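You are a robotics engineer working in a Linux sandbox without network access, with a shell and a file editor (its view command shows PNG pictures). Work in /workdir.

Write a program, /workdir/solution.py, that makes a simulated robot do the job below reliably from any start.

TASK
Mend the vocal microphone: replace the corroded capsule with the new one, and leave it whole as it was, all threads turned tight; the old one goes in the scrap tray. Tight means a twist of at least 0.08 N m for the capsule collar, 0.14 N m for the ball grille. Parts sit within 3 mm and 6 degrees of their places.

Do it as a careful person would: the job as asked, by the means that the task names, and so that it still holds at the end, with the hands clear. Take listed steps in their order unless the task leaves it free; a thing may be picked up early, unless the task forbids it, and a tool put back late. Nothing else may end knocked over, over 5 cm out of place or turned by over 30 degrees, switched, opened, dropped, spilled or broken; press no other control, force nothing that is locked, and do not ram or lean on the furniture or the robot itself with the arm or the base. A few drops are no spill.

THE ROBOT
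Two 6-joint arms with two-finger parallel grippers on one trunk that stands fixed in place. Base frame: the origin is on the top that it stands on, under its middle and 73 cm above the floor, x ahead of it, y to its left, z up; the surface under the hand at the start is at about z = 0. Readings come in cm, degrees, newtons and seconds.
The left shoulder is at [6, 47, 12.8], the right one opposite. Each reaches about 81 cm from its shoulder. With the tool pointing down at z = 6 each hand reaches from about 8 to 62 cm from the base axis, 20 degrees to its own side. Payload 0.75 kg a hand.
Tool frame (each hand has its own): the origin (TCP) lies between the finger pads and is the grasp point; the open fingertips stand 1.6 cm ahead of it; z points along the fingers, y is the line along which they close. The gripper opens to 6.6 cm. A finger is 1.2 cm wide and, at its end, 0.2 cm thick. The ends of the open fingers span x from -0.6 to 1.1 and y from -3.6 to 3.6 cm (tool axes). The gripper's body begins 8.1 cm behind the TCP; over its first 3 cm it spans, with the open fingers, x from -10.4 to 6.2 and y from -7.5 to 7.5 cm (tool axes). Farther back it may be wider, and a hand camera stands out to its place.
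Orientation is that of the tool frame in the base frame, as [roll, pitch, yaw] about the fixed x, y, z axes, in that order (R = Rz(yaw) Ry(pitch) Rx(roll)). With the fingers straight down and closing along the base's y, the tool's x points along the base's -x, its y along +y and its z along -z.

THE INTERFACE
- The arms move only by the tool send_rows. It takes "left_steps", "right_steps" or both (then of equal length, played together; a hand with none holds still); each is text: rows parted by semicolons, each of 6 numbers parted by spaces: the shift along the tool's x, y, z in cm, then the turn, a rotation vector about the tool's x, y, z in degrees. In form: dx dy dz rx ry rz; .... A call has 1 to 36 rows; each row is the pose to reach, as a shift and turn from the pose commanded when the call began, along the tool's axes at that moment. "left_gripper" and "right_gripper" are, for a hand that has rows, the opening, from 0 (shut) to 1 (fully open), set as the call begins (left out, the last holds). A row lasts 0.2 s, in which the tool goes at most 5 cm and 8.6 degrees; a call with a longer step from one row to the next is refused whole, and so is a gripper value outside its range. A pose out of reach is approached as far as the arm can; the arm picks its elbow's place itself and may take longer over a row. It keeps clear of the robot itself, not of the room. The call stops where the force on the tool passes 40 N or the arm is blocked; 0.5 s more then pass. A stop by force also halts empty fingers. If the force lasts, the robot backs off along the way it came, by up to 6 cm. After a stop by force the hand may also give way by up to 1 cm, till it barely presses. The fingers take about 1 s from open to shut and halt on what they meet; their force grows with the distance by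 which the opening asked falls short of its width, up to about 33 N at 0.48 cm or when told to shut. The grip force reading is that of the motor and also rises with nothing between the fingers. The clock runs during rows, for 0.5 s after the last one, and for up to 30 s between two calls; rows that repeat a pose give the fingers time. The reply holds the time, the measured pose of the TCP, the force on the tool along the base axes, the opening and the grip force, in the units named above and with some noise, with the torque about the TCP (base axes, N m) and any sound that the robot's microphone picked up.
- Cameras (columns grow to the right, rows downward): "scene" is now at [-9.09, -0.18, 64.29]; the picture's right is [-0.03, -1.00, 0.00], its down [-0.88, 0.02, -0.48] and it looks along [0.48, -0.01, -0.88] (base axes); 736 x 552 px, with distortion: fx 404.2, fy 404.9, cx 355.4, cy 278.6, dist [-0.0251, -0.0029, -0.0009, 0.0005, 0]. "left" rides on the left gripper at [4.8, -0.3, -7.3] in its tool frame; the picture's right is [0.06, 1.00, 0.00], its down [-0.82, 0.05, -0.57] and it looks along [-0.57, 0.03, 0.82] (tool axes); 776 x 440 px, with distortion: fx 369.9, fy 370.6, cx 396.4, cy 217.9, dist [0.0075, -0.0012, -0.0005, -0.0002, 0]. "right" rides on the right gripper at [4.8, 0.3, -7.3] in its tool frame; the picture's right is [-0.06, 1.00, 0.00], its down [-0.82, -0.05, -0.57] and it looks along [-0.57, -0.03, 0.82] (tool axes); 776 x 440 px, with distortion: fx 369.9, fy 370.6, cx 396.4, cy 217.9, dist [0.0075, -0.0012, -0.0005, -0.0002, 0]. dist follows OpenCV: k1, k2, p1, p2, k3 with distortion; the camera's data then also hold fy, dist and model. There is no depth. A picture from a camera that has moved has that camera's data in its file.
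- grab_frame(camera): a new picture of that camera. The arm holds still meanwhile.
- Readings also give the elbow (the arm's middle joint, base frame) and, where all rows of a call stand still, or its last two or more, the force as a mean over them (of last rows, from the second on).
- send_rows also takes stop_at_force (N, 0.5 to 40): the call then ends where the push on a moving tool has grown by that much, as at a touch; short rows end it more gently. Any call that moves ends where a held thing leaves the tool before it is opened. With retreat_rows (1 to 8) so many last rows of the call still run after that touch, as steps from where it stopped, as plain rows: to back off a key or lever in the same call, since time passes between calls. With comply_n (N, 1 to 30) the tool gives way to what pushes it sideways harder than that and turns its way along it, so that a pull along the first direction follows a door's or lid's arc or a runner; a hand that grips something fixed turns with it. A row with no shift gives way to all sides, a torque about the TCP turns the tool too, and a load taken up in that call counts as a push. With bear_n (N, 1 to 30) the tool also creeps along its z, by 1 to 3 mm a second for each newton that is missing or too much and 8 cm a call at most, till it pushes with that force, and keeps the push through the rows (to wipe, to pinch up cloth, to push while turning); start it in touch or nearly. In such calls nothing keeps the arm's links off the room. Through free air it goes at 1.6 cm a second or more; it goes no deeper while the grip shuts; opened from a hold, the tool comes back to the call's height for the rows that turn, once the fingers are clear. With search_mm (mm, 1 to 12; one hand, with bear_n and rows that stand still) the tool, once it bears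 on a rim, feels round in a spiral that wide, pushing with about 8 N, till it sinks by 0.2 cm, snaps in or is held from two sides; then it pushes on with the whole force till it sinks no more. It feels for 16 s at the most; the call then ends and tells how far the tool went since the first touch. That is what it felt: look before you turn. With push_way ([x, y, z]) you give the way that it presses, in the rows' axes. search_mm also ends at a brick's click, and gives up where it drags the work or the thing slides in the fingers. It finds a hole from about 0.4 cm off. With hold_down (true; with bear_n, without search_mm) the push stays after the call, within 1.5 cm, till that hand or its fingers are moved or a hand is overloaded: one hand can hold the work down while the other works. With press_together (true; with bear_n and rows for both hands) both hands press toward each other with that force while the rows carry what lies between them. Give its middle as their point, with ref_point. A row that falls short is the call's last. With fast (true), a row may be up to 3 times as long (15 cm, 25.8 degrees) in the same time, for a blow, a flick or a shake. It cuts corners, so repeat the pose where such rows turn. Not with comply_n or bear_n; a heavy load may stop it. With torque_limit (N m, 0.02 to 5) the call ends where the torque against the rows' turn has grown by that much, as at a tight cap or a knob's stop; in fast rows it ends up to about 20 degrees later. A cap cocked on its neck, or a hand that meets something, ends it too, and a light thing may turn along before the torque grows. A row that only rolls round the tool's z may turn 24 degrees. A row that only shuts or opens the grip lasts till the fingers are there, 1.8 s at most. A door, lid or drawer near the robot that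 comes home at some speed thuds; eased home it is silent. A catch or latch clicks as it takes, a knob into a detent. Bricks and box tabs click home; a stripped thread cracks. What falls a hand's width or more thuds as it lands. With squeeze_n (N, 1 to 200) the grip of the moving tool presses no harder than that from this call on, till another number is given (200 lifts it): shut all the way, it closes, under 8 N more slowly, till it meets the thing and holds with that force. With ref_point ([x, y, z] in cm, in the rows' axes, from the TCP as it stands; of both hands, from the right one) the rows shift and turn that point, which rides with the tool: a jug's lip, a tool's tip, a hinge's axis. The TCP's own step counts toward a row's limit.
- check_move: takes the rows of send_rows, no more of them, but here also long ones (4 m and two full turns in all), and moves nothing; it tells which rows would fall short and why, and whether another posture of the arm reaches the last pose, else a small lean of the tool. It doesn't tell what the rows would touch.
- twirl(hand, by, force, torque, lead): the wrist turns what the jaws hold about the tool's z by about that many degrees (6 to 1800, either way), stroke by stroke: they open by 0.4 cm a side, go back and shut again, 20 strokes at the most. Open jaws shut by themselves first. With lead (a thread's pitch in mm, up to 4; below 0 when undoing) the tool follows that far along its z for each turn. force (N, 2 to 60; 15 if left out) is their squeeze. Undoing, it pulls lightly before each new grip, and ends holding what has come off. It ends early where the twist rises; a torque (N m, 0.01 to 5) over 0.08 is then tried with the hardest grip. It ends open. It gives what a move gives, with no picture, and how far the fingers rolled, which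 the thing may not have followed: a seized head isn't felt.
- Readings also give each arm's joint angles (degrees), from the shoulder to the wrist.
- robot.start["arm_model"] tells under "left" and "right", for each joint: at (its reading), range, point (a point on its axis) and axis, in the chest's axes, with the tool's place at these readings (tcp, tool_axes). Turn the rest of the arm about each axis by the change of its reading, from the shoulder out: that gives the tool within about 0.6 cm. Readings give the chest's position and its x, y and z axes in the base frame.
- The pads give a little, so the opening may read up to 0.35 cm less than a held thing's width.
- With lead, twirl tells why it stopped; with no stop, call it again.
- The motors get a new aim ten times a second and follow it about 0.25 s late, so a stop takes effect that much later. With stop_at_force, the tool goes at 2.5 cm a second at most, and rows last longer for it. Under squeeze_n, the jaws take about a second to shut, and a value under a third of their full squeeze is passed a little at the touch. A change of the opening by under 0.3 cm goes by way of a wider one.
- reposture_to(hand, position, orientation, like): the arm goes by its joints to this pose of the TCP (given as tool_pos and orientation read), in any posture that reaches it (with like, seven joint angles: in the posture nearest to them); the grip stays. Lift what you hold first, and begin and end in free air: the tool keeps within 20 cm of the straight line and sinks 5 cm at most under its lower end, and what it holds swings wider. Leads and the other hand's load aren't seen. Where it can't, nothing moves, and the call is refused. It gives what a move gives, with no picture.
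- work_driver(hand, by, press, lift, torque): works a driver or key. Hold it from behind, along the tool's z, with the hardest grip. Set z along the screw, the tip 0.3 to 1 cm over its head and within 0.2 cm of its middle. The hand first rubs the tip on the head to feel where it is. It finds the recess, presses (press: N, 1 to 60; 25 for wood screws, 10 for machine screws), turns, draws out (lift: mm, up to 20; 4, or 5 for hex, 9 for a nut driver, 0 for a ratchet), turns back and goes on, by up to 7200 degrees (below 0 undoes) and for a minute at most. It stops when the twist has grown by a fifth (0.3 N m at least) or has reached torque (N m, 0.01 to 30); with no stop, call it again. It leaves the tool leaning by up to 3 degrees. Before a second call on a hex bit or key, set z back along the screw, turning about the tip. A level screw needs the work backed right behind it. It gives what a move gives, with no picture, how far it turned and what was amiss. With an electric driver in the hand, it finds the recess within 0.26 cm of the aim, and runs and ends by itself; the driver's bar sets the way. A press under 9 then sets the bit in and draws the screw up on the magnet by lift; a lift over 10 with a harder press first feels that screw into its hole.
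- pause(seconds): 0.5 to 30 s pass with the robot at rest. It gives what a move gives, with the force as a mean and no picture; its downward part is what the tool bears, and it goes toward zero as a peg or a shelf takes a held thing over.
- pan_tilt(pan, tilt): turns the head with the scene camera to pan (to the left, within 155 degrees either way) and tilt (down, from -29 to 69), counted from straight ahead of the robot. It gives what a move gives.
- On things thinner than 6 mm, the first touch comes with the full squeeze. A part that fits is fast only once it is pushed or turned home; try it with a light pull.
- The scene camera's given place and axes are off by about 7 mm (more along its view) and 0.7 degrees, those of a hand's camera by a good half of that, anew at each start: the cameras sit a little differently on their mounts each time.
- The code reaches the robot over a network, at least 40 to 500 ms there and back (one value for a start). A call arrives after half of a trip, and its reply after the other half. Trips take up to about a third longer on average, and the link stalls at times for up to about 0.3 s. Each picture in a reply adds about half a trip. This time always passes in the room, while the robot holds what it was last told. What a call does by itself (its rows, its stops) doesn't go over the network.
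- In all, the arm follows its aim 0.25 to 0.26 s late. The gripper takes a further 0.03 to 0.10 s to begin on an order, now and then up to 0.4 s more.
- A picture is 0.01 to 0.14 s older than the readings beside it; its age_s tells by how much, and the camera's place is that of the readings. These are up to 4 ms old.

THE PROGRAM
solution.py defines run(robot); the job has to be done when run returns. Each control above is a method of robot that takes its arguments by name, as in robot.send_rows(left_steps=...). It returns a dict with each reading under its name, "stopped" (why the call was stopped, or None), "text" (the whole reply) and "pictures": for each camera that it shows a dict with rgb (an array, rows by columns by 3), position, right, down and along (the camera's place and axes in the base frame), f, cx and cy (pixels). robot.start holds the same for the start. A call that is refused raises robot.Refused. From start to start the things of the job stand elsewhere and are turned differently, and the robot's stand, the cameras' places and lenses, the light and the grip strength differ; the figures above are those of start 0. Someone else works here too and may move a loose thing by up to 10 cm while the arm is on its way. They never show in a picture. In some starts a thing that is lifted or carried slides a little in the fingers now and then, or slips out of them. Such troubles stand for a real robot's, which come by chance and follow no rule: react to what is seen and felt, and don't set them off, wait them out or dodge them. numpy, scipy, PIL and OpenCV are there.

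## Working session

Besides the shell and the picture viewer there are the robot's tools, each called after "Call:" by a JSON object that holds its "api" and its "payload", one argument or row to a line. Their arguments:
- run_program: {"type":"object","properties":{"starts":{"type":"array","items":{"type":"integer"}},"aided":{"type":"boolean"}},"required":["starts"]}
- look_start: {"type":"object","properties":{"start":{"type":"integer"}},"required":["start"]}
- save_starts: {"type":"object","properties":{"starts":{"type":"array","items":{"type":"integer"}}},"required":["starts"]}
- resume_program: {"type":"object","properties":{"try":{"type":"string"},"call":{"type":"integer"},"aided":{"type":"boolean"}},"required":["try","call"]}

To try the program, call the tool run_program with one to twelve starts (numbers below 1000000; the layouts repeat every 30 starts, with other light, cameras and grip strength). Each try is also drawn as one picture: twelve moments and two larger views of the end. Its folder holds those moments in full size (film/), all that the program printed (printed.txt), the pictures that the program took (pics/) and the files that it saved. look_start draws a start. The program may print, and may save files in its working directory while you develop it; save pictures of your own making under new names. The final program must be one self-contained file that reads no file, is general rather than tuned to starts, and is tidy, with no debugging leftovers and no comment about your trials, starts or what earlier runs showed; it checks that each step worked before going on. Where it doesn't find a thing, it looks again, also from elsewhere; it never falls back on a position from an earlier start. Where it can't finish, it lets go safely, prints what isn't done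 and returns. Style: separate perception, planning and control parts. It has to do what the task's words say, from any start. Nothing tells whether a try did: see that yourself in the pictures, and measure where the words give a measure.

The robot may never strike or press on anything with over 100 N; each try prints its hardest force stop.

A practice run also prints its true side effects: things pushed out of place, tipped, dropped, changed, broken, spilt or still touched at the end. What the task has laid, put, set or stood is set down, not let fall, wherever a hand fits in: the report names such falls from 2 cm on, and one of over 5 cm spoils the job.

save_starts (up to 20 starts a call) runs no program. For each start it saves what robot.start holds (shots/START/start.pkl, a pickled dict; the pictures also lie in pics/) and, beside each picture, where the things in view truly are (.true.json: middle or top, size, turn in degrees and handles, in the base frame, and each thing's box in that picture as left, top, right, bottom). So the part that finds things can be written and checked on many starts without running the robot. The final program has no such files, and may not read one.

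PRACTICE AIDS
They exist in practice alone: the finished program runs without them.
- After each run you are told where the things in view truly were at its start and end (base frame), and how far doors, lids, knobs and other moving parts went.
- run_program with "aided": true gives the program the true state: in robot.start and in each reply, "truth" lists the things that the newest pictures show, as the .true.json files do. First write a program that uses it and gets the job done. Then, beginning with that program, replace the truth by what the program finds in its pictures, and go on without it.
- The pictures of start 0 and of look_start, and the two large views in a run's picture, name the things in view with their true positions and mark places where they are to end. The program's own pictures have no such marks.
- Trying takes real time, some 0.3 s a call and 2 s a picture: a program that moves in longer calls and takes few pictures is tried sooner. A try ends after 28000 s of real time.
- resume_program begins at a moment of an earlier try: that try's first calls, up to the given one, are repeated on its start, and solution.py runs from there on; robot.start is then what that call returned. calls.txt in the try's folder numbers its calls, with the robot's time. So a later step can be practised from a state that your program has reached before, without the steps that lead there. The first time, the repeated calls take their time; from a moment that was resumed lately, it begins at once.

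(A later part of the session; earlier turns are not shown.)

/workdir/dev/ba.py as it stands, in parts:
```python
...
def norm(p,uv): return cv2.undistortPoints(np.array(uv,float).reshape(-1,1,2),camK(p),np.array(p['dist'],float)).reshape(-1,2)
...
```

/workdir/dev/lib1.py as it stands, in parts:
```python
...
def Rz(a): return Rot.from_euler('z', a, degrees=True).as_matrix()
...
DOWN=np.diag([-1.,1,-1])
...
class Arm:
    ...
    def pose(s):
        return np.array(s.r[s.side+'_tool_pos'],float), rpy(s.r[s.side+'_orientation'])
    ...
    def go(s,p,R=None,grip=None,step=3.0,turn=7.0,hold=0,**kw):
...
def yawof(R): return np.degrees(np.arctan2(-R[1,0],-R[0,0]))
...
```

```bash
cd /workdir && cat src/d_arm.py && cat dev/lib1.py dev/head.py dev/mont.py
```

```text
class Arm:
    """Moves one arm to true poses, in spite of its joints' offsets, softness and friction."""

    # How far each joint stays off its command when it has moved up / down (degrees).
    LAG = [[-0.25, -0.45, -0.40, -0.25, -0.25, -0.30], [0.25, 0.90, 0.60, 0.25, 0.25, 0.30]]

    def __init__(self, robot, side):
        self.robot, self.side = robot, side
        self.chain = Chain(robot.start, side)
        self.offsets = np.zeros(6)
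        self.base = np.eye(4)
        self.lag = np.array(self.LAG)
        self._take(robot.start)
        self.aim = self.joints.copy()

    # -- readings

    def _take(self, reply):
        self.reply = reply
        axes = Rotation.from_euler("xyz", self._read("orientation"), degrees=True).as_matrix()
        rough = self._read("joint angles")[Chain.JOINTS]
        fine = self.chain.solve(frame(self._read("tool_pos"), axes), rough)
        self.joints = rough if fine is None else fine

    def _read(self, name):
        return np.array(self.reply[f"{self.side}_{name}"], float)

    @property
    def width(self):
        return float(self._read("gripper_width"))

    @property
    def force(self):
        return self._read("ft_force")

    @property
    def pose(self):
        return self.pose_at(self.joints)

    def pose_at(self, q):
        return self.base @ self.chain.forward(q + self.offsets)

    def joints_for(self, goal, seed=None):
        seed = self.joints if seed is None else seed
        q = self.chain.solve(inverse(self.base) @ goal, seed + self.offsets)
        return None if q is None else q - self.offsets

    # -- commands

    def send(self, aims, opening=None, **options):
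        """Plays joint aims as rows, one call for every 36 of them; tells why it stopped, if it did."""
        for first in range(0, len(aims), 36):
            part = aims[first:first + 36]
            origin = inverse(self.chain.forward(self.aim))
            steps = [origin @ self.chain.forward(q) for q in part]
            rows = [np.r_[T[:3, 3], rotation_vector(T[:3, :3])] for T in steps]
            options[f"{self.side}_steps"] = "; ".join(" ".join(f"{v:.4f}" for v in row) for row in rows)
            if opening is not None:
                options[f"{self.side}_gripper"] = float(np.clip(opening / FULL_OPENING, 0, 1))
            self._take(self.robot.send_rows(**options))
            if self.reply["stopped"]:
                self.aim = self.joints.copy()
                return self.reply["stopped"]
            self.aim = np.array(part[-1])
        return None

    def _aims(self, path):
        """Commands that make the joints follow a path: each is ahead of it by the joint's lag."""
        aims, last, aim = [], self.joints.copy(), self.aim.copy()
        way = np.zeros(6)
        for q in path:
            moves = np.abs(q - last) > 0.02
            way = np.where(moves, np.sign(q - last), way)
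            aim = np.where(moves, q - np.where(way > 0, self.lag[0], self.lag[1]), aim)
            last = np.where(moves, q, last)
            aims.append(aim)
        return aims, way

    def follow(self, path, free=True, rest=0, **options):
        """Follows a joint path; in free air it learns the lags from where the joints end."""
        before = self.joints
        aims, way = self._aims(path)
        stopped = self.send(aims + aims[-1:] * rest, **options)
        if free and not stopped:
            lag = self.joints - self.aim
            for j in np.flatnonzero(way):
                side = int(way[j] < 0)
                short = (path[-1][j] - self.joints[j]) * way[j] > 0
                if short or abs(self.joints[j] - before[j]) > 0.03:
                    self.lag[side, j] += 0.7 * (lag[j] - self.lag[side, j])
            self.lag = np.clip(self.lag, np.array(self.LAG) - 1.2, np.array(self.LAG) + 1.2)
        return stopped

    def line(self, goal, step=2.5, turn=6.5):
        """Joint path of a straight move to goal."""
        here, q, path = self.pose, self.joints, []
        shift, spin = goal[:3, 3] - here[:3, 3], rotation_vector(goal[:3, :3] @ here[:3, :3].T)
        n = int(max(np.linalg.norm(shift) / step, np.linalg.norm(spin) / turn)) + 1
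        for s in np.arange(1, n + 1) / n:
            q = self.joints_for(frame(here[:3, 3] + s * shift, rotation(s * spin) @ here[:3, :3]), q)
            if q is None:
                raise Trouble("a pose is out of the arm's reach")
            path.append(q)
        return path

    def move(self, goal, step=2.5, **options):
        return self.follow(self.line(goal, step), **options)

    def settle(self, goal, within=0.03, tries=8):
        """Creeps up to goal till the tool is within so much of it sideways."""
        for _ in range(tries):
            here = self.pose
            miss = goal[:3, 3] - here[:3, 3]
            spin = rotation_vector(goal[:3, :3] @ here[:3, :3].T)
            rough = np.hypot(*miss[:2]) > 0.15 or abs(miss[2]) > 0.15 or np.linalg.norm(spin) > 0.7
            if rough:
                q = self.joints_for(goal)
                q = np.where(np.abs(q - self.joints) > [0.08, 0.12, 0.12, 0.1, 0.1, 0.3], q, self.joints)
            elif np.hypot(*miss[:2]) > within:
                J = self.chain.jacobian(self.joints + self.offsets)[1][:2, 3:5]
                q = self.joints.copy()
                q[3:5] += np.linalg.solve(J.T @ J + 1e-3 * np.eye(2), J.T @ miss[:2])
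            else:
                return True
            if self.follow([q]):
                break
        return False
import numpy as np, cv2, pickle, json, time
from scipy.spatial.transform import Rotation as Rot

def rpy(o): return Rot.from_euler('xyz', o, degrees=True).as_matrix()
def Rz(a): return Rot.from_euler('z', a, degrees=True).as_matrix()
def Ry(a): return Rot.from_euler('y', a, degrees=True).as_matrix()
def Rx(a): return Rot.from_euler('x', a, degrees=True).as_matrix()
DOWN=np.diag([-1.,1,-1])
LOG=[]
def slim(r): return {k:v for k,v in r.items() if k not in('pictures','truth')}
class Arm:
    def __init__(s, robot, side):
        s.robot=robot; s.side=side; s.r=robot.start
        s.cp,s.cR=s.pose(); s.quiet=False
    def pose(s):
        return np.array(s.r[s.side+'_tool_pos'],float), rpy(s.r[s.side+'_orientation'])
    def rows(s,p,R,step=3.0,turn=7.0,hold=0):
        d=s.cR.T@(p-s.cp); rv=np.degrees(Rot.from_matrix(s.cR.T@R).as_rotvec())
        n=int(max(1,np.ceil(np.linalg.norm(d)/step),np.ceil(np.linalg.norm(rv)/turn)))
        rows=[np.r_[d,rv]*(i+1)/n for i in range(n)]
        rows+=[rows[-1]]*hold
        return ';'.join(' '.join(f'{v:.4f}' for v in r) for r in rows)
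    def go(s,p,R=None,grip=None,step=3.0,turn=7.0,hold=0,**kw):
        p=np.array(p,float)
        if R is None: R=s.cR
        kw[s.side+'_steps']=s.rows(p,R,step,turn,hold)
        if grip is not None: kw[s.side+'_gripper']=grip
        s.r=s.robot.send_rows(**kw)
        s.cp,s.cR=p,R
        LOG.append(dict(kind='go',side=s.side,cp=p,cR=R,r=slim(s.r)))
        s.show()
        return s.r
    def pic(s,cam=None):
        cam=cam or s.side
        r=s.robot.grab_frame(camera=cam)
        LOG.append(dict(kind='pic',side=cam,r=slim(s.r),pic=r['pictures'][cam]))
        return r['pictures'][cam]
    def show(s):
        if s.quiet: return
        m,mR=s.pose(); r=s.r; k=s.side
        print('cmd',s.cp.round(2),'err',(m-s.cp).round(2),np.degrees(Rot.from_matrix(mR@s.cR.T).as_rotvec()).round(1),'F',r[k+'_ft_force'],'T',r[k+'_ft_torque'],'w',r[k+'_gripper_width'],r[k+'_gripper_force'],'t',r['t'],r['stopped'],r['text'].split('\n')[0] if not r['text'].startswith('t:') else '')
def dump(robot,name='log.pkl'):
    pickle.dump(dict(start=dict(robot.start),log=LOG),open(name,'wb'))
def settle(A,p,R,n=3,**kw):
    p=np.array(p,float); q=A.quiet; A.quiet=True
    m,mR=A.pose()
    A.go(p+getattr(A,'bias',0),R,**kw)
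    for i in range(n):
        m,mR=A.pose()
        if np.linalg.norm(m-p)<0.04: break
        A.go(A.cp+0.8*(p-m),Rot.from_rotvec(0.8*Rot.from_matrix(R@mR.T).as_rotvec()).as_matrix()@A.cR)
    A.quiet=q; A.show()
def resync(A,r):
    A.r=r; A.cp,A.cR=A.pose(); LOG.append(dict(kind='other',side=A.side,r=slim(r)))
    k=A.side
    print('>>',[l for l in r['text'].split('\n') if not l.startswith(('right_','chest','head','left_elbow','left_joint '))])
def yawof(R): return np.degrees(np.arctan2(-R[1,0],-R[0,0]))
def roll(A,deg,dz=0,step=20,hold=0,grip=None,**kw):
    n=int(np.ceil(abs(deg)/step)); rows=[[0,0,-dz*(i+1)/n,0,0,deg*(i+1)/n] for i in range(n)]; rows+=rows[-1:]*hold
    kw[A.side+'_steps']=';'.join(' '.join(f'{v:.4f}' for v in r) for r in rows)
    if grip is not None: kw[A.side+'_gripper']=grip
    A.r=A.robot.send_rows(**kw); A.cp=A.cp-A.cR[:,2]*dz; A.cR=A.cR@Rz(deg); A.show()
    LOG.append(dict(kind='go',side=A.side,cp=A.cp,cR=A.cR,r=slim(A.r)))
def tr(A,*names):
    r=A.robot.grab_frame(camera='right'); LOG.append(dict(kind='pic',side='right',r=slim(A.r),pic=r['pictures']['right'],truth=r.get('truth')))
    print([(t["name"][:8],t.get('centre'),t['size'],t['yaw'],t.get('tilt'),t.get('foot_top_z')) for t in r['truth'] if any(n in t['name'] for n in names)])
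import numpy as np, cv2, pickle
from scipy.spatial.transform import Rotation
FULL_OPENING=6.6
import sys,glob,cv2,numpy as np,os
# mont.py rundir cols scale pattern... ; right camera pictures are turned upright
d=sys.argv[1]; cols=int(sys.argv[2]); sc=float(sys.argv[3])
fs=[f for p in sys.argv[4:] for f in sorted(glob.glob(f'{d}/pics/{p}.png'))]
crop=os.environ.get('CROP'); ims=[]
for f in fs:
    a=cv2.imread(f)
    if 'right' in os.path.basename(f): a=cv2.rotate(a,cv2.ROTATE_180)
    if 'scene' in os.path.basename(f): a=cv2.copyMakeBorder(a[40:480],0,0,20,20,0)
    if crop: x0,y0,x1,y1=map(int,crop.split(',')); a=a[y0:y1,x0:x1]
    a=cv2.resize(a,None,fx=sc,fy=sc,interpolation=cv2.INTER_CUBIC if sc>1 else cv2.INTER_AREA)
    cv2.putText(a,os.path.basename(f)[:-4],(4,14),0,.5,(0,255,0),1); ims.append(a)
while len(ims)%cols: ims.append(ims[0]*0)
cv2.imwrite('/workdir/dev/v.png',np.vstack([np.hstack(ims[i:i+cols]) for i in range(0,len(ims),cols)]))
```

View /workdir/start0/pics/000_scene.png

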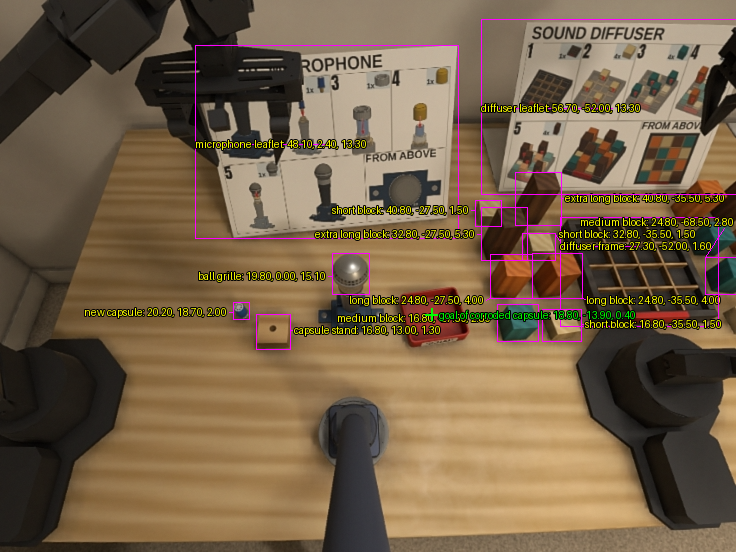

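```bash
cd /workdir && ls runs/011_start8/pics | tr '\n' ' ' | head -c 3000; echo; tail -30 runs/011_start8/calls.txt | cut -c1-200; ls runs/012_start8/pics | tr '\n' ' '; cat dev/ba.py dev/an2.py
```

```text
126_left.json 126_left.png 132_left.json 132_left.png 136_right.json 136_right.png 144_right.json 144_right.png 152_right.json 152_right.png 160_right.json 160_right.png 167_right.json 167_right.png 175_right.json 175_right.png 183_right.json 183_right.png 185_right.json 185_right.png 186_left.json 186_left.png 192_left.json 192_left.png 197_left.json 197_left.png 200_right.json 200_right.png 207_left.json 207_left.png 213_left.json 213_left.png 217_right.json 217_right.png 218_left.json 218_left.png 220_right.json 220_right.png 227_left.json 227_left.png 231_left.json 231_left.png 235_right.json 235_right.png 242_left.json 242_left.png 
186 358.7 s send_rows
187 362.3 s send_rows
188 362.3 s grab_frame
189 364.4 s send_rows
190 365.7 s send_rows
191 365.8 s grab_frame
192 365.9 s grab_frame
193 367.1 s send_rows
194 367.2 s grab_frame
195 368.4 s send_rows
196 369.2 s send_rows
197 371.2 s send_rows
198 372.9 s send_rows
199 373.7 s send_rows
200 374.5 s send_rows
201 374.5 s grab_frame
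202 377.1 s send_rows
203 379.5 s send_rows
204 380.4 s send_rows
205 380.5 s grab_frame
206 382.3 s send_rows
207 383.7 s send_rows
208 383.8 s grab_frame
209 385.2 s send_rows
210 387.2 s send_rows
211 388.2 s send_rows
212 388.9 s send_rows
213 389.7 s send_rows
214 390.5 s send_rows
215 390.5 s grab_frame
243_left.json 243_left.png 247_right.json 247_right.png 249_right.json 249_right.png 252_right.json 252_right.png 254_right.json 254_right.png 256_right.json 256_right.png 260_right.json 260_right.png 264_left.json 264_left.png 266_left.json 266_left.png 268_left.json 268_left.png 270_left.json 270_left.png 273_left.json 273_left.png 275_left.json 275_left.png 277_left.json 277_left.png 279_left.json 279_left.png 281_left.json 281_left.png 283_left.json 283_left.png from kin import *
import cv2, sys, scipy.sparse as sp
from scipy.sparse.linalg import spsolve
np.set_printoptions(precision=2,suppress=True,linewidth=200)
def camK(p): return np.array([[p['f'],0,p['cx']],[0,p['fy'],p['cy']],[0,0,1]])
def camR(p): return Rot.from_matrix(np.array([p['right'],p['down'],p['along']]).T).as_matrix()
def norm(p,uv): return cv2.undistortPoints(np.array(uv,float).reshape(-1,1,2),camK(p),np.array(p['dist'],float)).reshape(-1,2)
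def skew(v):
    S=np.zeros(v.shape[:-1]+(3,3)); S[...,0,1]=-v[...,2];S[...,0,2]=v[...,1];S[...,1,0]=v[...,2];S[...,1,2]=-v[...,0];S[...,2,0]=-v[...,1];S[...,2,1]=v[...,0]; return S
def tracks(pics):
    G=np.array([cv2.cvtColor(p['rgb'],cv2.COLOR_RGB2GRAY) for p in pics])
    fm=cv2.dilate((np.percentile(G,85,axis=0)<65).astype(np.uint8),np.ones((15,15)))
    sift=cv2.SIFT_create(1500,contrastThreshold=0.012,enable_precise_upscale=True)
    F=[]
    for p,g in zip(pics,G):
        k,d=sift.detectAndCompute(g,(1-fm)*255)
        ok=[i for i,x in enumerate(k) if x.size<9]
        F.append((norm(p,[k[i].pt for i in ok]),np.sqrt(d[ok]/d[ok].sum(1,keepdims=True))))
    par={}
    def find(a):
        while par.setdefault(a,a)!=a: par[a]=par[par[a]]; a=par[a]
        return a
    for i in range(len(pics)):
        for j in range(i):
            S=F[i][1]@F[j][1].T; a=np.arange(len(S)); b=S.argmax(1); s1=S[a,b]; mutual=S.argmax(0)[b]==a; S[a,b]=0
            ok=(np.sqrt(np.maximum(2-2*s1,0))<0.7*np.sqrt(2-2*S.max(1)))&mutual
            a,b=a[ok],b[ok]
            if len(a)<20: continue
            if np.linalg.norm(pics[i]['position']-pics[j]['position'])<1.0:
                H,m=cv2.findHomography(F[i][0][a],F[j][0][b],cv2.RANSAC,2/370)
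            else: E,m=cv2.findEssentialMat(F[i][0][a],F[j][0][b],np.eye(3),cv2.RANSAC,0.999,0.7/370)
            if m is None or m.sum()<15: continue
            for x,y in zip(a[m.ravel()>0],b[m.ravel()>0]): par[find((i,x))]=find((j,y))
    T={}
    for k in list(par): T.setdefault(find(k),[]).append(k)
    out=[]
    for t in T.values():
        ims=[i for i,_ in t]
        t=[(i,x) for i,x in t if ims.count(i)==1]
        if len(t)>=3 and np.ptp([pics[i]['position'] for i,_ in t],axis=0).max()>4: out.append([(i,F[i][0][x]) for i,x in t])
    return out
def tri(C,R,t):
    A=np.zeros((3,3));b=np.zeros(3)
    for i,u in t:
        d=R[i]@np.r_[u,1];d/=np.linalg.norm(d);M=np.eye(3)-np.outer(d,d);A+=M;b+=M@C[i]
    return np.linalg.solve(A,b)
def solve(pics,T):
    C0=np.array([p['position'] for p in pics],float); R0=np.array([camR(p) for p in pics]); C=C0.copy();R=R0.copy()
    X=np.array([tri(C,R,t) for t in T]); keep=[k for k,t in enumerate(T) if all(5<(X[k]-C[i])@R[i][:,2]<120 for i,_ in t)]
    T=[T[k] for k in keep];X=X[keep]
    ci=np.array([i for t in T for i,_ in t]);pi=np.array([k for k,t in enumerate(T) for _ in t]);U=np.array([u for t in T for _,u in t])
    n=len(C);m=len(X)
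    for it,s in enumerate([20,20,10,10,5,5,3,2,1,1,1,.7,.5,.5,.5,.5,.5,.5,.5,.5]):
        d=X[pi]-C[ci];x=np.einsum('nij,ni->nj',R[ci],d);r=(x[:,:2]/x[:,2:]-U)*370
        Jp=np.zeros((len(x),2,3));Jp[:,0,0]=Jp[:,1,1]=1/x[:,2];Jp[:,:,2]=-x[:,:2]/x[:,2:]**2;Jp=370*Jp@R[ci].transpose(0,2,1)
        e=np.linalg.norm(r,axis=1);w=1/np.sqrt(1+(e/s)**2)/max(s,.3)
        J=np.concatenate([-Jp,Jp@skew(d),Jp],2)*w[:,None,None]
        cols=np.c_[ci[:,None]*6+np.arange(6),6*n+pi[:,None]*3+np.arange(3)]
        A=sp.csr_matrix((J.ravel(),(np.repeat(np.arange(2*len(x)),9),np.repeat(cols,2,axis=0).ravel())),shape=(2*len(x),6*n+3*m))
        pw=np.r_[np.tile([1/2.]*3+[1/.2]*3,n),np.full(3*m,.05)]**2
        pr=np.r_[np.c_[C-C0,Rot.from_matrix(R@R0.transpose(0,2,1)).as_rotvec()].ravel(),np.zeros(3*m)]
        H=(A.T@A+sp.diags(pw)).tocsr(); g=A.T@(r*w[:,None]).ravel()+pw*pr
        Hpp=H[6*n:,6*n:].tobsr((3,3)); Hi=sp.bsr_matrix((np.linalg.inv(Hpp.data),Hpp.indices,Hpp.indptr)).tocsr(); Hcp=H[:6*n,6*n:]
        dc=-np.linalg.solve((H[:6*n,:6*n]-Hcp@Hi@Hcp.T).toarray(),g[:6*n]-Hcp@(Hi@g[6*n:])); dp=-Hi@(g[6*n:]+Hcp.T@dc)
        dc=dc.reshape(-1,6);C+=dc[:,:3];R=Rot.from_rotvec(dc[:,3:]).as_matrix()@R;X+=dp.reshape(-1,3)
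    print('obs',len(e),'median',np.median(e),'inl',(e<1).mean(),np.bincount(ci[e<1],minlength=n))
    good=np.bincount(pi[e<1],minlength=m)>=4
    return C,R,X[good],np.bincount(ci[e<1],minlength=n)
if __name__=='__main__':
    d=pickle.load(open(sys.argv[1],'rb')); side=sys.argv[3] if len(sys.argv)>3 else 'left'
    L=[e for e in d['log'] if e['kind']=='pic' and e['side']==side]; pics=[e['pic'] for e in L]
    T=tracks(pics); print(len(T))
    C,R,X,N=solve(pics,T)
    pickle.dump(dict(C=C,R=R,X=X,N=N,L=L,start=d['start']),open(sys.argv[2],'wb'))
from ba import *
from scipy.optimize import least_squares
d=pickle.load(open(sys.argv[1],'rb')); K=Kin(d['start'],'left')
C,R,L,N=d['C'],d['R'],d['L'],d['N']
Q=[];rel=[]
for e in L:
    r=e['r']; p=np.array(r['left_tool_pos']); Rt=rpy(r['left_orientation']); c=e['pic']
    rel.append(np.r_[Rt.T@(c['position']-p),Rot.from_matrix(Rt.T@camR(c)).as_rotvec()])
    Q.append(np.array(r['left_joint angles'])[IDX])
rel=np.array(rel); print(rel.mean(0),rel.std(0)); mc=rel.mean(0)[:3]; mR=Rot.from_rotvec(rel.mean(0)[3:]).as_matrix()
Q=np.array([K.ik(e['pic']['position']-camR(e['pic'])@mR.T@mc,camR(e['pic'])@mR.T,q) for e,q in zip(L,Q)])
for i in list(range(1,21)):
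    c=L[i]['pic']; Rt=R[i]@mR.T; p=C[i]-Rt@mc
    print(i,N[i],C[i]-c['position'],np.degrees(Rot.from_matrix(R[i]@camR(c).T).as_rotvec()),K.ik(p,Rt,Q[i])-Q[i])
# table plane
X=d['X']; T=X[(abs(X[:,2])<4)&(X[:,0]<36)]
best=None
for k in range(3000):
    s=T[np.random.choice(len(T),3,False)]; 
    try: a=np.linalg.solve(np.c_[s[:,:2],np.ones(3)],s[:,2])
    except: continue
    m=abs(np.c_[T[:,:2],np.ones(len(T))]@a-T[:,2])<.08
    if best is None or m.sum()>best.sum(): best=m
a=np.linalg.lstsq(np.c_[T[best,:2],np.ones(best.sum())],T[best,2],rcond=None)[0]; print('table',len(T),best.sum(),np.degrees(a[:2]),a[2]+a[0]*20+a[1]*10)
def tau(q):
    p,Rt,A,P=K.fk(q,True)
    ms=[(0.8,(P[1]+P[2])/2,2),(0.8,(P[2]+P[4])/2,3),(0.7,p-Rt[:,2]*12,6),(0.15,p+Rt@[5,0,-9],6)]
    return np.array([sum(A[j]@np.cross(c-P[j],[0,0,-9.8*m])/100 for m,c,k in ms if j<k) for j in range(6)])
TAU=np.array([tau(q) for q in Q]); print('tau',TAU.mean(0),TAU.std(0))
ok=np.where(N>40)[0]
def res(x,use):
    g=Rot.from_rotvec(np.radians(x[:3])).as_matrix(); out=[]
    for i in ok:
        q=Q[i]+x[7:13]+use[0]*x[19:25]*TAU[i]+use[1]*x[25:31]*np.radians(Q[i]-Q.mean(0))
        p,Rt=K.fk(q); c=p+Rt@(mc+x[13:16]); Rc=Rt@Rot.from_rotvec(np.radians(x[16:19])).as_matrix()@mR
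        out.append(np.r_[(g@(C[i]-[20,10,20])*(1+x[6])+[20,10,20]+x[3:6]-c)/.05,np.degrees(Rot.from_matrix(g@R[i]@Rc.T).as_rotvec())/.1])
    return np.r_[np.ravel(out),x*np.r_[[.05]*7,[.2]*6,[1]*6,[.2]*12]]
for use in [(0,0),(1,0),(1,1)]:
    s=least_squares(res,np.zeros(31),args=(use,),loss='soft_l1');x=s.x
    r=s.fun[:-31].reshape(-1,6)*([.05]*3+[.1]*3); print(use,'rms',r.std(0)); print(' gauge',x[:7],'off',x[7:13],'mount',x[13:19],'\n flex',x[19:25],'lin',x[25:31])
```

```bash
cd /workdir && python3 dev/mont.py runs/011_start8 3 0.7 '*_left' && cp dev/v.png dev/v2.png && python3 dev/mont.py runs/012_start8 3 0.7 '2[4-7]*_left'
```

```text
(no output)
```

View /workdir/dev/v2.png

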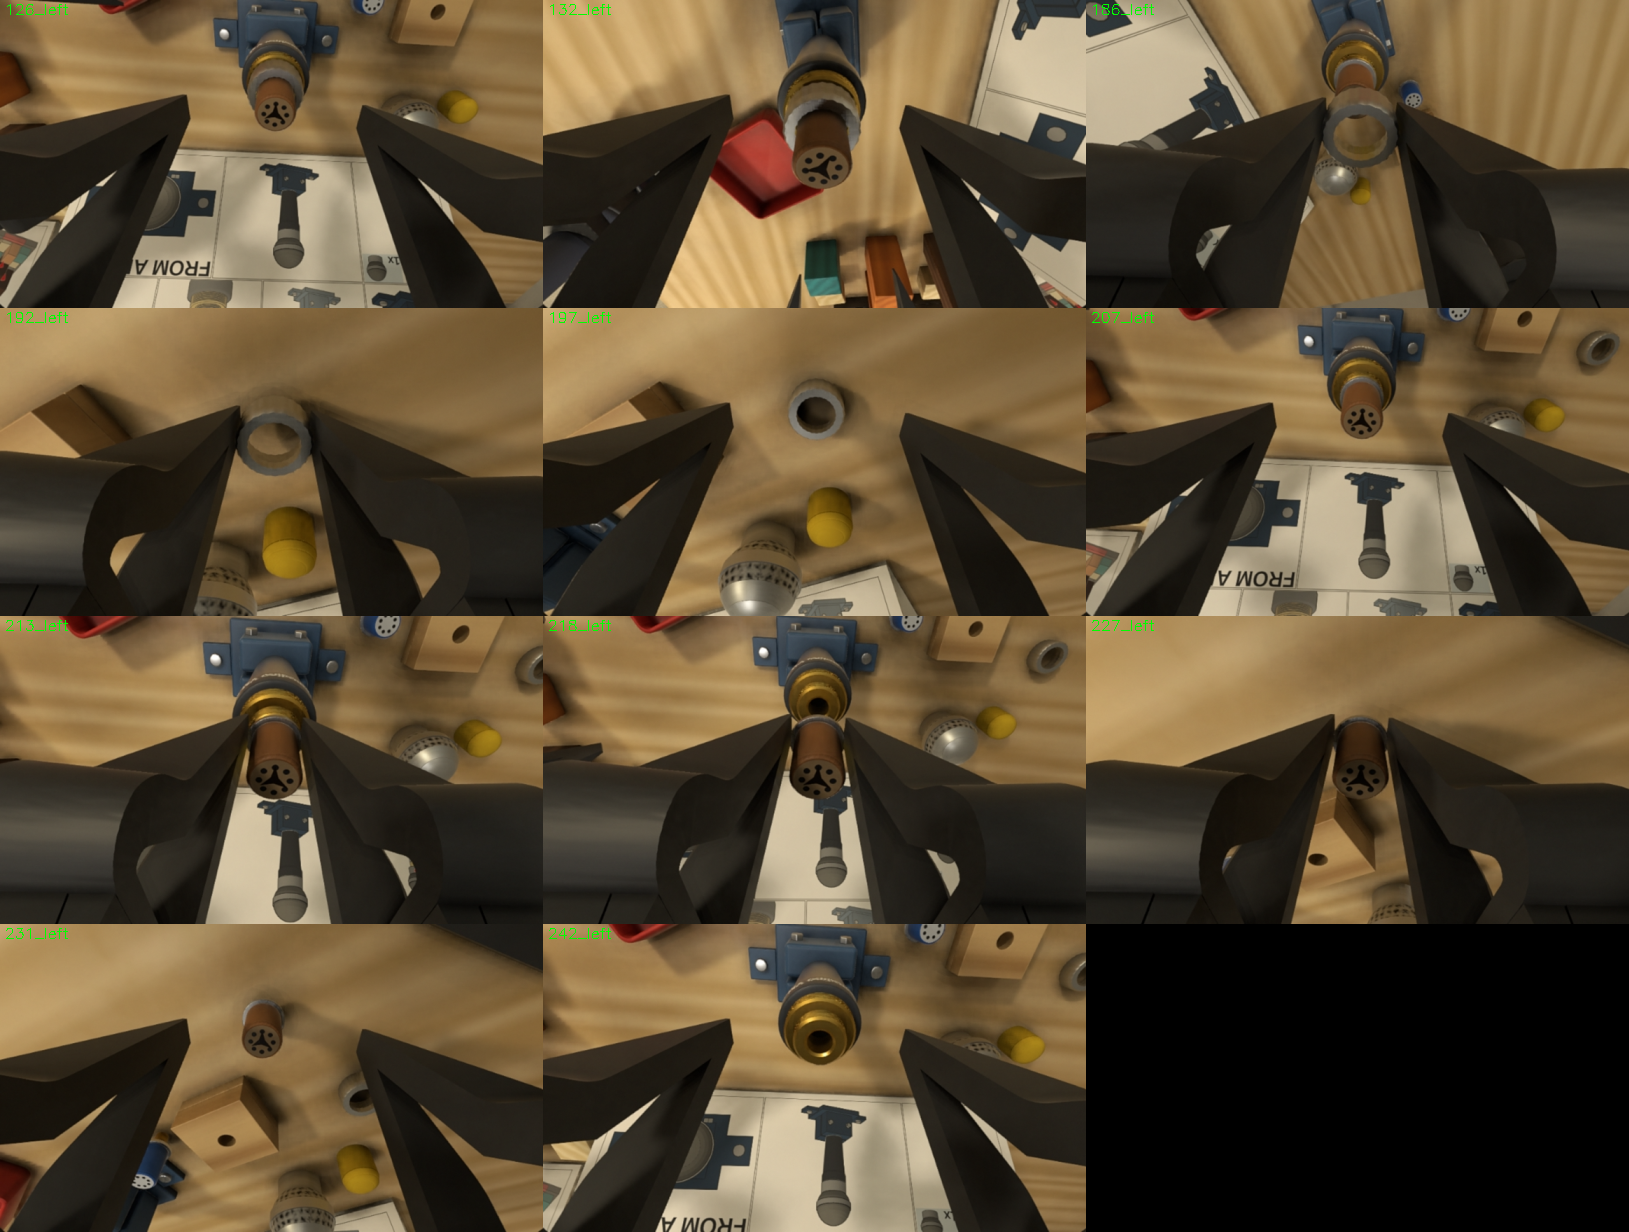

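View /workdir/dev/v.png

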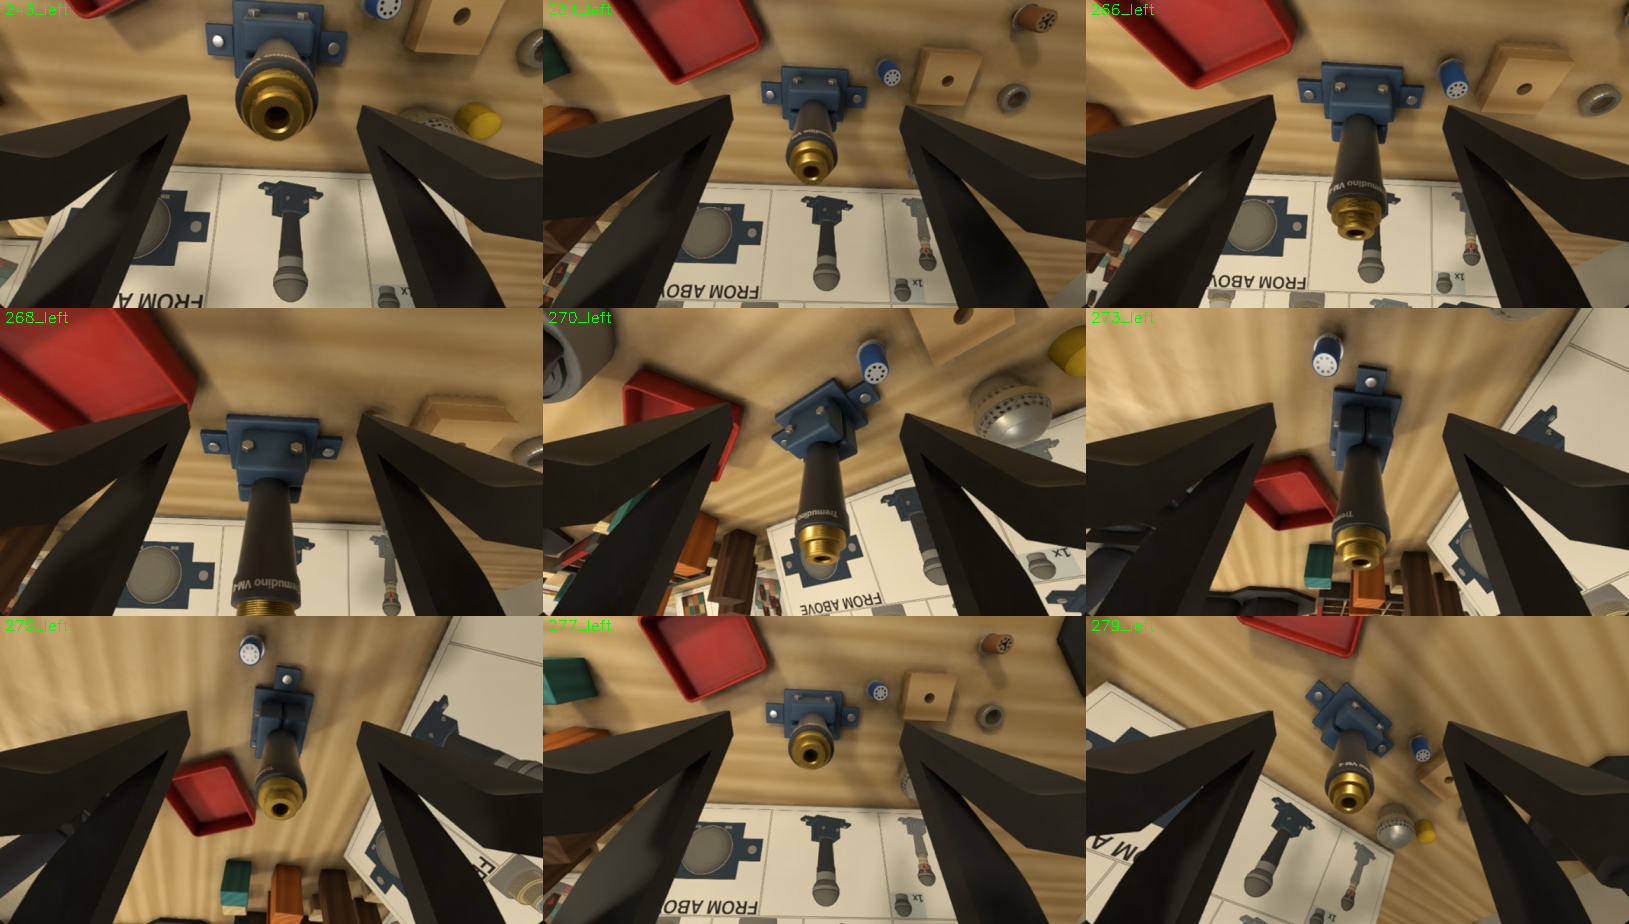

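```bash
cd /workdir && cat runs/011_start8/printed.txt | cut -c1-260 | tail -75; python3 - <<'E'
import json
for t in json.load(open('/workdir/shots/8/pics/000_scene.true.json')) if True else []: print(t)
E
```

```text
cmd [19.73  9.92 14.18] err [0.1  0.11 0.81] [-1.2 -0.1 -0.3] F [-1.3, 3.2, 0.2] T [-0.09, 0.02, 0.0] w 6.58 0.1 t 251.8 None 
0.16 2.7 [1.8, -1.1, -15.5] [('capsule ', [19.8, 10.0, 13.8], [2.8, 2.8, 1.3], 85.0, 0, [13.2, 14.5])]
0.21 2.62 [0.7, -1.9, -15.4] [('capsule ', [19.8, 10.0, 13.9], [2.8, 2.8, 1.3], -95.0, 0, [13.2, 14.5])]
0.11 2.67 [2.8, -1.1, -16.5] [('capsule ', [19.8, 10.0, 13.9], [2.8, 2.8, 1.3], 84.0, 0, [13.3, 14.6])]
0.18 2.66 [0.5, -2.6, -15.7] [('capsule ', [19.8, 10.0, 14.0], [2.8, 2.8, 1.3], -95.0, 0, [13.3, 14.6])]
0.19 2.65 [0.6, 0.6, -17.2] [('capsule ', [19.8, 10.0, 14.0], [2.8, 2.8, 1.3], 85.0, 0, [13.4, 14.7])]
0.13 2.66 [1.9, -2.9, -14.7] [('capsule ', [19.8, 10.0, 14.1], [2.8, 2.8, 1.3], -96.0, 0, [13.4, 14.7])]
0.73 2.69 [0.4, -0.2, -5.1] [('capsule ', [19.8, 10.1, 14.8], [2.8, 2.8, 1.3], 81.0, 1, [14.2, 15.5])]
cmd [19.73  9.92 19.66] err [ 0.17  0.38 -0.27] [ 0.4  0.2 -0.3] F [0.2, -0.3, -3.4] T [-0.18, -0.07, -0.02] w 2.69 17.8 t 331.9 None 
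[('capsule ', [19.7, 10.3, 18.3], [2.8, 2.8, 1.3], 82.0, 2, [17.6, 19.0]), ('corroded', [19.8, 10.0, 14.5], [2.2, 2.2, 3.9], -90.0, 0, [12.5, 16.4])]
cmd [18.59 32.14 -0.29] err [ 0.28 -0.19  1.95] [-1.7 -0.4 -0. ] F [2.3, -3.3, 1.6] T [-0.02, -0.15, -0.05] w 2.69 18.1 t 342.0 stopped in row 7 (left hand): the force on the tool changed by as much as was asked; the commanded pose now lies on the row's line, 
[18.87 31.95  1.66]
cmd [19.85 10.05 22.  ] err [-0.38  0.05 -0.28] [ 1.   0.4 -0.3] F [-1.9, 5.9, -2.3] T [-0.16, -0.06, 0.0] w 6.56 0.0 t 352.1 None 
cmd [20.19 10.24 19.22] err [-0.18 -0.18 -0.46] [1.3 0.3 0.1] F [1.0, -2.6, 1.5] T [-0.1, -0.01, 0.04] w 6.56 0.2 t 355.2 None 
cmd [19.99 10.11 16.04] err [-0.23 -0.02 -0.54] [ 1.2  0.3 -0.3] F [-0.1, -2.2, 0.8] T [-0.05, 0.04, -0.01] w 6.56 0.0 t 358.7 None 
cmd [19.99 10.11 16.04] err [-0.15 -0.01 -0.5 ] [ 1.1  0.4 -0.3] F [0.3, -1.1, 0.0] T [-0.21, -0.06, 0.01] w 2.05 18.0 t 362.3 None 
cmd [19.99 10.11 18.04] err [-0.2   0.13 -1.18] [ 2.1  0.8 -0.2] F [0.2, 0.6, -4.8] T [-0.18, -0.05, 0.02] w 2.05 17.8 t 364.4 None 
cmd [19.99 10.11 20.04] err [-0.11 -0.11 -1.18] [ 2.1  0.7 -0.2] F [0.1, 0.7, -3.5] T [-0.21, -0.02, 0.02] w 2.05 18.0 t 365.7 None 
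[('corroded', [19.8, 9.9, 17.8], [2.2, 2.2, 3.9], -90.0, 1, [15.9, 19.8])]
cmd [11.18 28.91  1.5 ] err [-0.02 -0.07  1.39] [ 0.1  0.  -0.3] F [0.2, -0.9, 3.5] T [-0.25, -0.05, 0.03] w 2.05 18.2 t 377.1 stopped in row 10 (left hand): the force on the tool changed by as much as was asked; the commanded pose now lies on the row's line, 
[11.16 28.84  2.89]
cmd [19.85 10.05 22.  ] err [-0.12  0.22 -0.32] [ 0.9  0.3 -0.3] F [-1.7, 4.8, -2.6] T [-0.17, -0.04, -0.01] w 6.52 0.1 t 387.2 None 
cmd [19.83 10.   16.12] err [ 0.09  0.01 -0.36] [0.8 0.2 0.3] F [1.7, -2.3, 1.1] T [-0.18, -0.01, 0.0] w 6.52 0.1 t 390.5 None 
time_s
things
```

```bash
cd /workdir && cat > dev/x2.py <<'E'
def truth(A,name,cam='left'):
    r=A.robot.grab_frame(camera=cam)
    for t in r['truth']:
        if name in t['name']: return t
def tstr(t): return None if t is None else (t.get('centre'),t['yaw'],t.get('tilt'),t.get('foot_top_z'))
def st(A,tag=''):
    m,mR=A.pose(); r=A.r; k=A.side
    return f"{tag} p{m.round(2)} c{A.cp.round(2)} tilt{np.degrees(mR[:2,2]).round(1)} yaw{yawof(mR):.0f} F{r[k+'_ft_force']} T{r[k+'_ft_torque']} w{r[k+'_gripper_width']} {(r['stopped'] or '')[:60]}"
def servo(A,p,R,n=6,tol=0.05,g=0.8):
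    p=np.array(p,float)
    for i in range(n):
        m,mR=A.pose()
        e=p-m; rv=Rot.from_matrix(R@mR.T).as_rotvec()
        if np.hypot(*e[:2])<tol and abs(e[2])<0.15 and np.degrees(np.linalg.norm(rv))<0.8: break
        gg=1.0 if np.linalg.norm(e)>1.5 else g
        A.go(A.cp+gg*e,Rot.from_rotvec(gg*rv).as_matrix()@A.cR)
def down(A,xy,z,R,step=0.4,**kw):
    while True:
        m,mR=A.pose()
        if m[2]<z+0.08: break
        e=np.r_[0.7*(np.array(xy)-m[:2]),-min(step,m[2]-z)]; rv=Rot.from_matrix(R@mR.T).as_rotvec()
        A.go(A.cp+e,Rot.from_rotvec(0.6*rv).as_matrix()@A.cR,**kw)
        if A.r['stopped']: break
E
cat dev/lib1.py dev/x2.py > solution.py && cat >> solution.py <<'E'
def run(robot):
    print(list(robot.start.keys()))
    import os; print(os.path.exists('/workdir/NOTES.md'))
    A=Arm.__new__(Arm); A.robot=robot; A.side='left'; A.quiet=True
    A.r=robot.pause(seconds=0.5); A.cp=np.array([19.83,10.0,16.12]); A.cR=DOWN
    A.go([19.8,10,22],DOWN); A.go([16.3,17.1,22],Rz(-45)@DOWN); R=Rz(-45)@DOWN
    A.go([16.3,17.1,8],R,grip=0.6); servo(A,[16.3,17.1,7],R)
    t=truth(A,'new caps'); print(tstr(t),st(A))
    down(A,t['centre'][:2],3.3,R,step=0.8); print(st(A,'down'))
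    A.go(A.cp,grip=0,squeeze_n=15,hold=5); print(st(A,'grip'),tstr(truth(A,'new caps')))
    A.go(A.cp+[0,0,18]); A.go([19.8,10,20],DOWN); servo(A,[19.8,10,18.5],DOWN)
    print(st(A,'over'),tstr(truth(A,'new caps')))
E
```

```text
(no output)
```

Call:
{"api": "resume_program", "payload": {
  "try": "011_start8",
  "call": 215,
  "aided": true
}}

```text
start 8: the program ran to its end; ended at 415 s after 24 calls; force stops 0; side effects: vocal capsule is still touched; picture: runs/016_start8/film.png
truly, at the start (base frame, cm): new capsule middle [16.3, 17.1, 2.0], turned 74.0 degrees; ball grille middle [19.8, 10.0, 15.1], turned -90.0 degrees; scrap tray top [12.6, -1.2, 0.4], turned -65.0 degrees; diffuser leaflet middle [56.7, -42.0, 13.3], turned -90.0 degrees; diffuser frame middle [27.3, -42.0, 1.6], turned -90.0 degrees; extra long block middle [40.8, -25.5, 5.3], turned -91.0 degrees; medium block middle [24.8, -58.5, 2.8], turned -99.0 degrees; microphone leaflet middle [42.6, 9.9, 13.3], turned -90.0 degrees; short block middle [32.8, -25.5, 1.5], turned -91.0 degrees; long block middle [24.8, -25.5, 4.0], turned -83.0 degrees; capsule stand middle [16.8, 23.0, 1.3], turned -90.0 degrees; extra long block middle [32.8, -17.5, 5.3], turned -85.0 degrees; short block middle [40.8, -17.5, 1.5], turned -94.0 degrees; long block middle [24.8, -17.5, 4.0], turned -94.0 degrees; short block middle [16.8, -25.5, 1.5], turned -83.0 degrees
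truly, at the end (base frame, cm): pop filter middle [25.4, 29.4, 1.5], turned -117.0 degrees; new capsule middle [19.3, 9.9, 17.0], turned 120.0 degrees; capsule collar middle [18.9, 31.8, 0.7], turned -18.0 degrees; ball grille middle [26.7, 23.9, 2.9], turned -81.0 degrees; corroded capsule middle [11.1, 28.7, 2.0], turned -120.0 degrees; scrap tray top [12.6, -1.2, 0.4], turned -65.0 degrees; scrap tray middle [12.6, -1.2, 1.4], turned -65.0 degrees; long block middle [24.8, -17.5, 4.0], turned -94.0 degrees; medium block middle [16.8, -17.5, 2.8], turned -88.0 degrees; extra long block middle [32.8, -17.5, 5.3], turned -85.0 degrees; capsule stand middle [16.8, 23.0, 1.3], turned -90.0 degrees; long block middle [24.8, -25.5, 4.0], turned -83.0 degrees; microphone leaflet middle [42.6, 9.9, 13.3], turned -90.0 degrees; short block middle [16.8, -25.5, 1.5], turned -83.0 degrees; extra long block middle [40.8, -25.5, 5.3], turned -91.0 degrees; diffuser frame middle [27.3, -42.0, 1.6], turned -90.0 degrees
['stopped', 'text', 't', 'left_tool_pos', 'left_orientation', 'left_ft_force', 'left_ft_torque', 'left_gripper_width', 'left_gripper_force', 'left_joint angles', 'left_elbow', 'right_tool_pos', 'right_orientation', 'right_ft_force', 'right_ft_torque', 'right_gripper_width', 'right_gripper_force', 'right_joint angles', 'right_elbow', 'chest position', 'chest axes', 'head pan, tilt', 'taken', 'truth', 'pictures', 'arm_model']
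True
([16.3, 17.1, 2.0], 74.0, 0, [0.0, 3.9])  p[16.34 17.08  7.05] c[16.38 17.08  7.06] tilt[ 0.1 -0.1] yaw-45 F[-0.6, -1.1, 2.4] T[0.19, 0.12, -0.02] w3.99 
down p[16.45 16.87  3.37] c[16.16 17.7   3.01] tilt[ 0.3 -0.8] yaw-45 F[0.9, -4.7, 9.8] T[-0.48, -0.34, -0.01] w3.99 
grip p[16.49 16.91  3.38] c[16.16 17.7   3.01] tilt[ 0.3 -0.7] yaw-46 F[2.8, -6.1, 8.1] T[-0.16, -0.17, -0.07] w1.68  ([16.2, 17.0, 2.0], 75.0, 1, [0.0, 3.9])
over p[19.83 10.03 18.47] c[19.65  9.91 18.85] tilt[-0.2  0.2] yaw-0 F[-1.5, 2.8, -0.9] T[-0.18, -0.12, -0.01] w1.68  ([19.3, 9.9, 17.0], 120.0, 2, [15.0, 19.0])
```

```bash
cd /workdir && tail -2 runs/016_start8/calls.txt; cat dev/lib1.py dev/x2.py > solution.py && cat >> solution.py <<'E'
def run(robot):
    A=Arm.__new__(Arm); A.robot=robot; A.side='left'; A.quiet=True
    A.r=robot.pause(seconds=0.5); A.cp=np.array([19.65,9.91,18.85]); A.cR=A.pose()[1]
    off=np.array([-0.5,-0.1])
    for d in [(0,0),(0.15,0),(0,0.15),(0.25,0),(0,-0.25),(-0.35,0),(0,0.4)]:
        xy=np.array([19.8,10])-off+d
        servo(A,[*xy,18.5],DOWN); down(A,xy,17.6,DOWN,step=0.45)
        t=truth(A,'new caps'); print(d,st(A,'over'),tstr(t))
        A.go(A.cp+[0,0,-2.3],step=0.25,hold=2)
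        print('    ',st(A,'in'),tstr(truth(A,'new caps')))
        A.go(A.cp+[0,0,4],step=1)
E
```

```text
238 414.7 s send_rows
239 414.8 s grab_frame
```

Call:
{"api": "resume_program", "payload": {
  "try": "016_start8",
  "call": 239,
  "aided": true
}}

```text
start 8: the program ran to its end; ended at 497 s after 92 calls; force stops 0; side effects: vocal capsule is still touched; picture: runs/017_start8/film.png
truly, at the start (base frame, cm): new capsule middle [16.3, 17.1, 2.0], turned 74.0 degrees; ball grille middle [19.8, 10.0, 15.1], turned -90.0 degrees; scrap tray top [12.6, -1.2, 0.4], turned -65.0 degrees; diffuser leaflet middle [56.7, -42.0, 13.3], turned -90.0 degrees; diffuser frame middle [27.3, -42.0, 1.6], turned -90.0 degrees; extra long block middle [40.8, -25.5, 5.3], turned -91.0 degrees; medium block middle [24.8, -58.5, 2.8], turned -99.0 degrees; microphone leaflet middle [42.6, 9.9, 13.3], turned -90.0 degrees; short block middle [32.8, -25.5, 1.5], turned -91.0 degrees; long block middle [24.8, -25.5, 4.0], turned -83.0 degrees; capsule stand middle [16.8, 23.0, 1.3], turned -90.0 degrees; extra long block middle [32.8, -17.5, 5.3], turned -85.0 degrees; short block middle [40.8, -17.5, 1.5], turned -94.0 degrees; long block middle [24.8, -17.5, 4.0], turned -94.0 degrees; short block middle [16.8, -25.5, 1.5], turned -83.0 degrees
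truly, at the end (base frame, cm): pop filter middle [25.4, 29.4, 1.5], turned -117.0 degrees; new capsule middle [19.7, 10.6, 17.5], turned 121.0 degrees; capsule collar middle [18.9, 31.8, 0.7], turned -18.0 degrees; ball grille middle [26.7, 23.9, 2.9], turned -81.0 degrees; corroded capsule middle [11.1, 28.7, 2.0], turned -120.0 degrees; scrap tray top [12.6, -1.2, 0.4], turned -65.0 degrees; scrap tray middle [12.6, -1.2, 1.4], turned -65.0 degrees; long block middle [24.8, -17.5, 4.0], turned -94.0 degrees; medium block middle [16.8, -17.5, 2.8], turned -88.0 degrees; extra long block middle [32.8, -17.5, 5.3], turned -85.0 degrees; capsule stand middle [16.8, 23.0, 1.3], turned -90.0 degrees; microphone leaflet middle [42.6, 9.9, 13.3], turned -90.0 degrees; long block middle [24.8, -25.5, 4.0], turned -83.0 degrees; short block middle [16.8, -25.5, 1.5], turned -83.0 degrees; extra long block middle [40.8, -25.5, 5.3], turned -91.0 degrees; diffuser frame middle [27.3, -42.0, 1.6], turned -90.0 degrees
(0, 0) over p[20.27 10.24 17.42] c[20.33 10.13 17.63] tilt[-0.1  0. ] yaw-0 F[0.9, -2.2, 1.7] T[0.18, 0.1, 0.0] w1.7  ([19.8, 10.1, 16.0], 120.0, 1, [14.0, 18.0])
     in p[20.26 10.14 15.8 ] c[20.33 10.13 15.33] tilt[ 0.2 -0.7] yaw-0 F[-1.0, 0.6, 12.9] T[0.28, 0.14, 0.0] w1.7  ([19.8, 10.0, 14.5], 120.0, 0, [12.5, 16.4])
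(0.15, 0) over p[20.45 10.12 17.67] c[20.45 10.09 17.88] tilt[ 0.2 -0.5] yaw0 F[0.0, 0.1, 2.0] T[-0.15, 0.02, 0.01] w1.7  ([20.0, 10.0, 16.3], 120.0, 1, [14.4, 18.3])
     in p[20.25 10.12 15.79] c[20.45 10.09 15.58] tilt[ 0.2 -0.6] yaw-0 F[-0.7, -0.8, 10.9] T[0.27, 0.1, 0.02] w1.7  ([19.8, 10.0, 14.5], 120.0, 0, [12.5, 16.4])
(0, 0.15) over p[20.27 10.23 17.38] c[20.34 10.21 17.57] tilt[ 0.1 -0.1] yaw0 F[-0.4, 2.3, -1.0] T[-0.14, -0.06, -0.01] w1.7  ([19.8, 10.1, 16.0], 121.0, 0, [14.1, 18.0])
     in p[20.25 10.13 15.72] c[20.34 10.21 15.27] tilt[ 0.2 -0.6] yaw-0 F[0.6, -3.7, 13.4] T[0.31, 0.17, -0.02] w1.71  ([19.8, 10.0, 14.5], 121.0, 0, [12.5, 16.4])
(0.25, 0) over p[20.48 10.11 17.55] c[20.6  10.1  17.78] tilt[ 0.1 -0.4] yaw-0 F[1.6, -3.0, 2.5] T[0.16, 0.13, -0.03] w1.71  ([20.0, 10.0, 16.3], 120.0, 1, [14.3, 18.2])
     in p[20.26 10.12 15.71] c[20.6  10.1  15.48] tilt[ 0.3 -0.3] yaw-0 F[-2.0, 0.4, 11.3] T[0.33, 0.22, 0.0] w1.71  ([19.8, 10.0, 14.5], 121.0, 0, [12.5, 16.4])
(0, -0.25) over p[20.33  9.89 17.62] c[20.34  9.87 18.21] tilt[ 0.1 -0.3] yaw0 F[0.7, -1.9, 0.1] T[-0.1, 0.02, 0.02] w1.71  ([19.8, 9.8, 16.4], 121.0, 0, [14.4, 18.3])
     in p[20.28 10.1  16.85] c[20.34  9.87 15.91] tilt[ 0.6 -1.4] yaw0 F[-1.2, 5.0, 18.6] T[0.29, 0.27, -0.01] w1.71  ([19.8, 9.9, 15.6], 121.0, 2, [13.6, 17.6])
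(-0.35, 0) over p[19.87 10.12 17.54] c[19.97 10.1  18.15] tilt[ 0.  -0.2] yaw0 F[2.2, -5.1, 1.4] T[0.16, 0.13, 0.02] w1.71  ([19.4, 10.0, 16.3], 121.0, 0, [14.3, 18.2])
     in p[19.86 10.08 17.01] c[19.97 10.1  15.85] tilt[ 0.7 -2. ] yaw-0 F[-1.6, 2.5, 20.6] T[0.4, 0.28, -0.01] w1.71  ([19.4, 9.9, 15.7], 121.0, 2, [13.7, 17.7])
(0, 0.4) over p[20.31 10.56 17.66] c[20.37 10.46 17.94] tilt[ 0.1 -0.1] yaw-0 F[1.1, -3.2, 2.6] T[0.18, 0.12, -0.01] w1.71  ([19.8, 10.4, 16.4], 121.0, 1, [14.4, 18.3])
     in p[20.33 10.49 17.01] c[20.37 10.46 15.64] tilt[ 0.7 -1.7] yaw-0 F[-1.2, 5.4, 24.4] T[0.5, 0.23, -0.01] w1.69  ([19.9, 10.3, 15.8], 121.0, 1, [13.8, 17.7])
```

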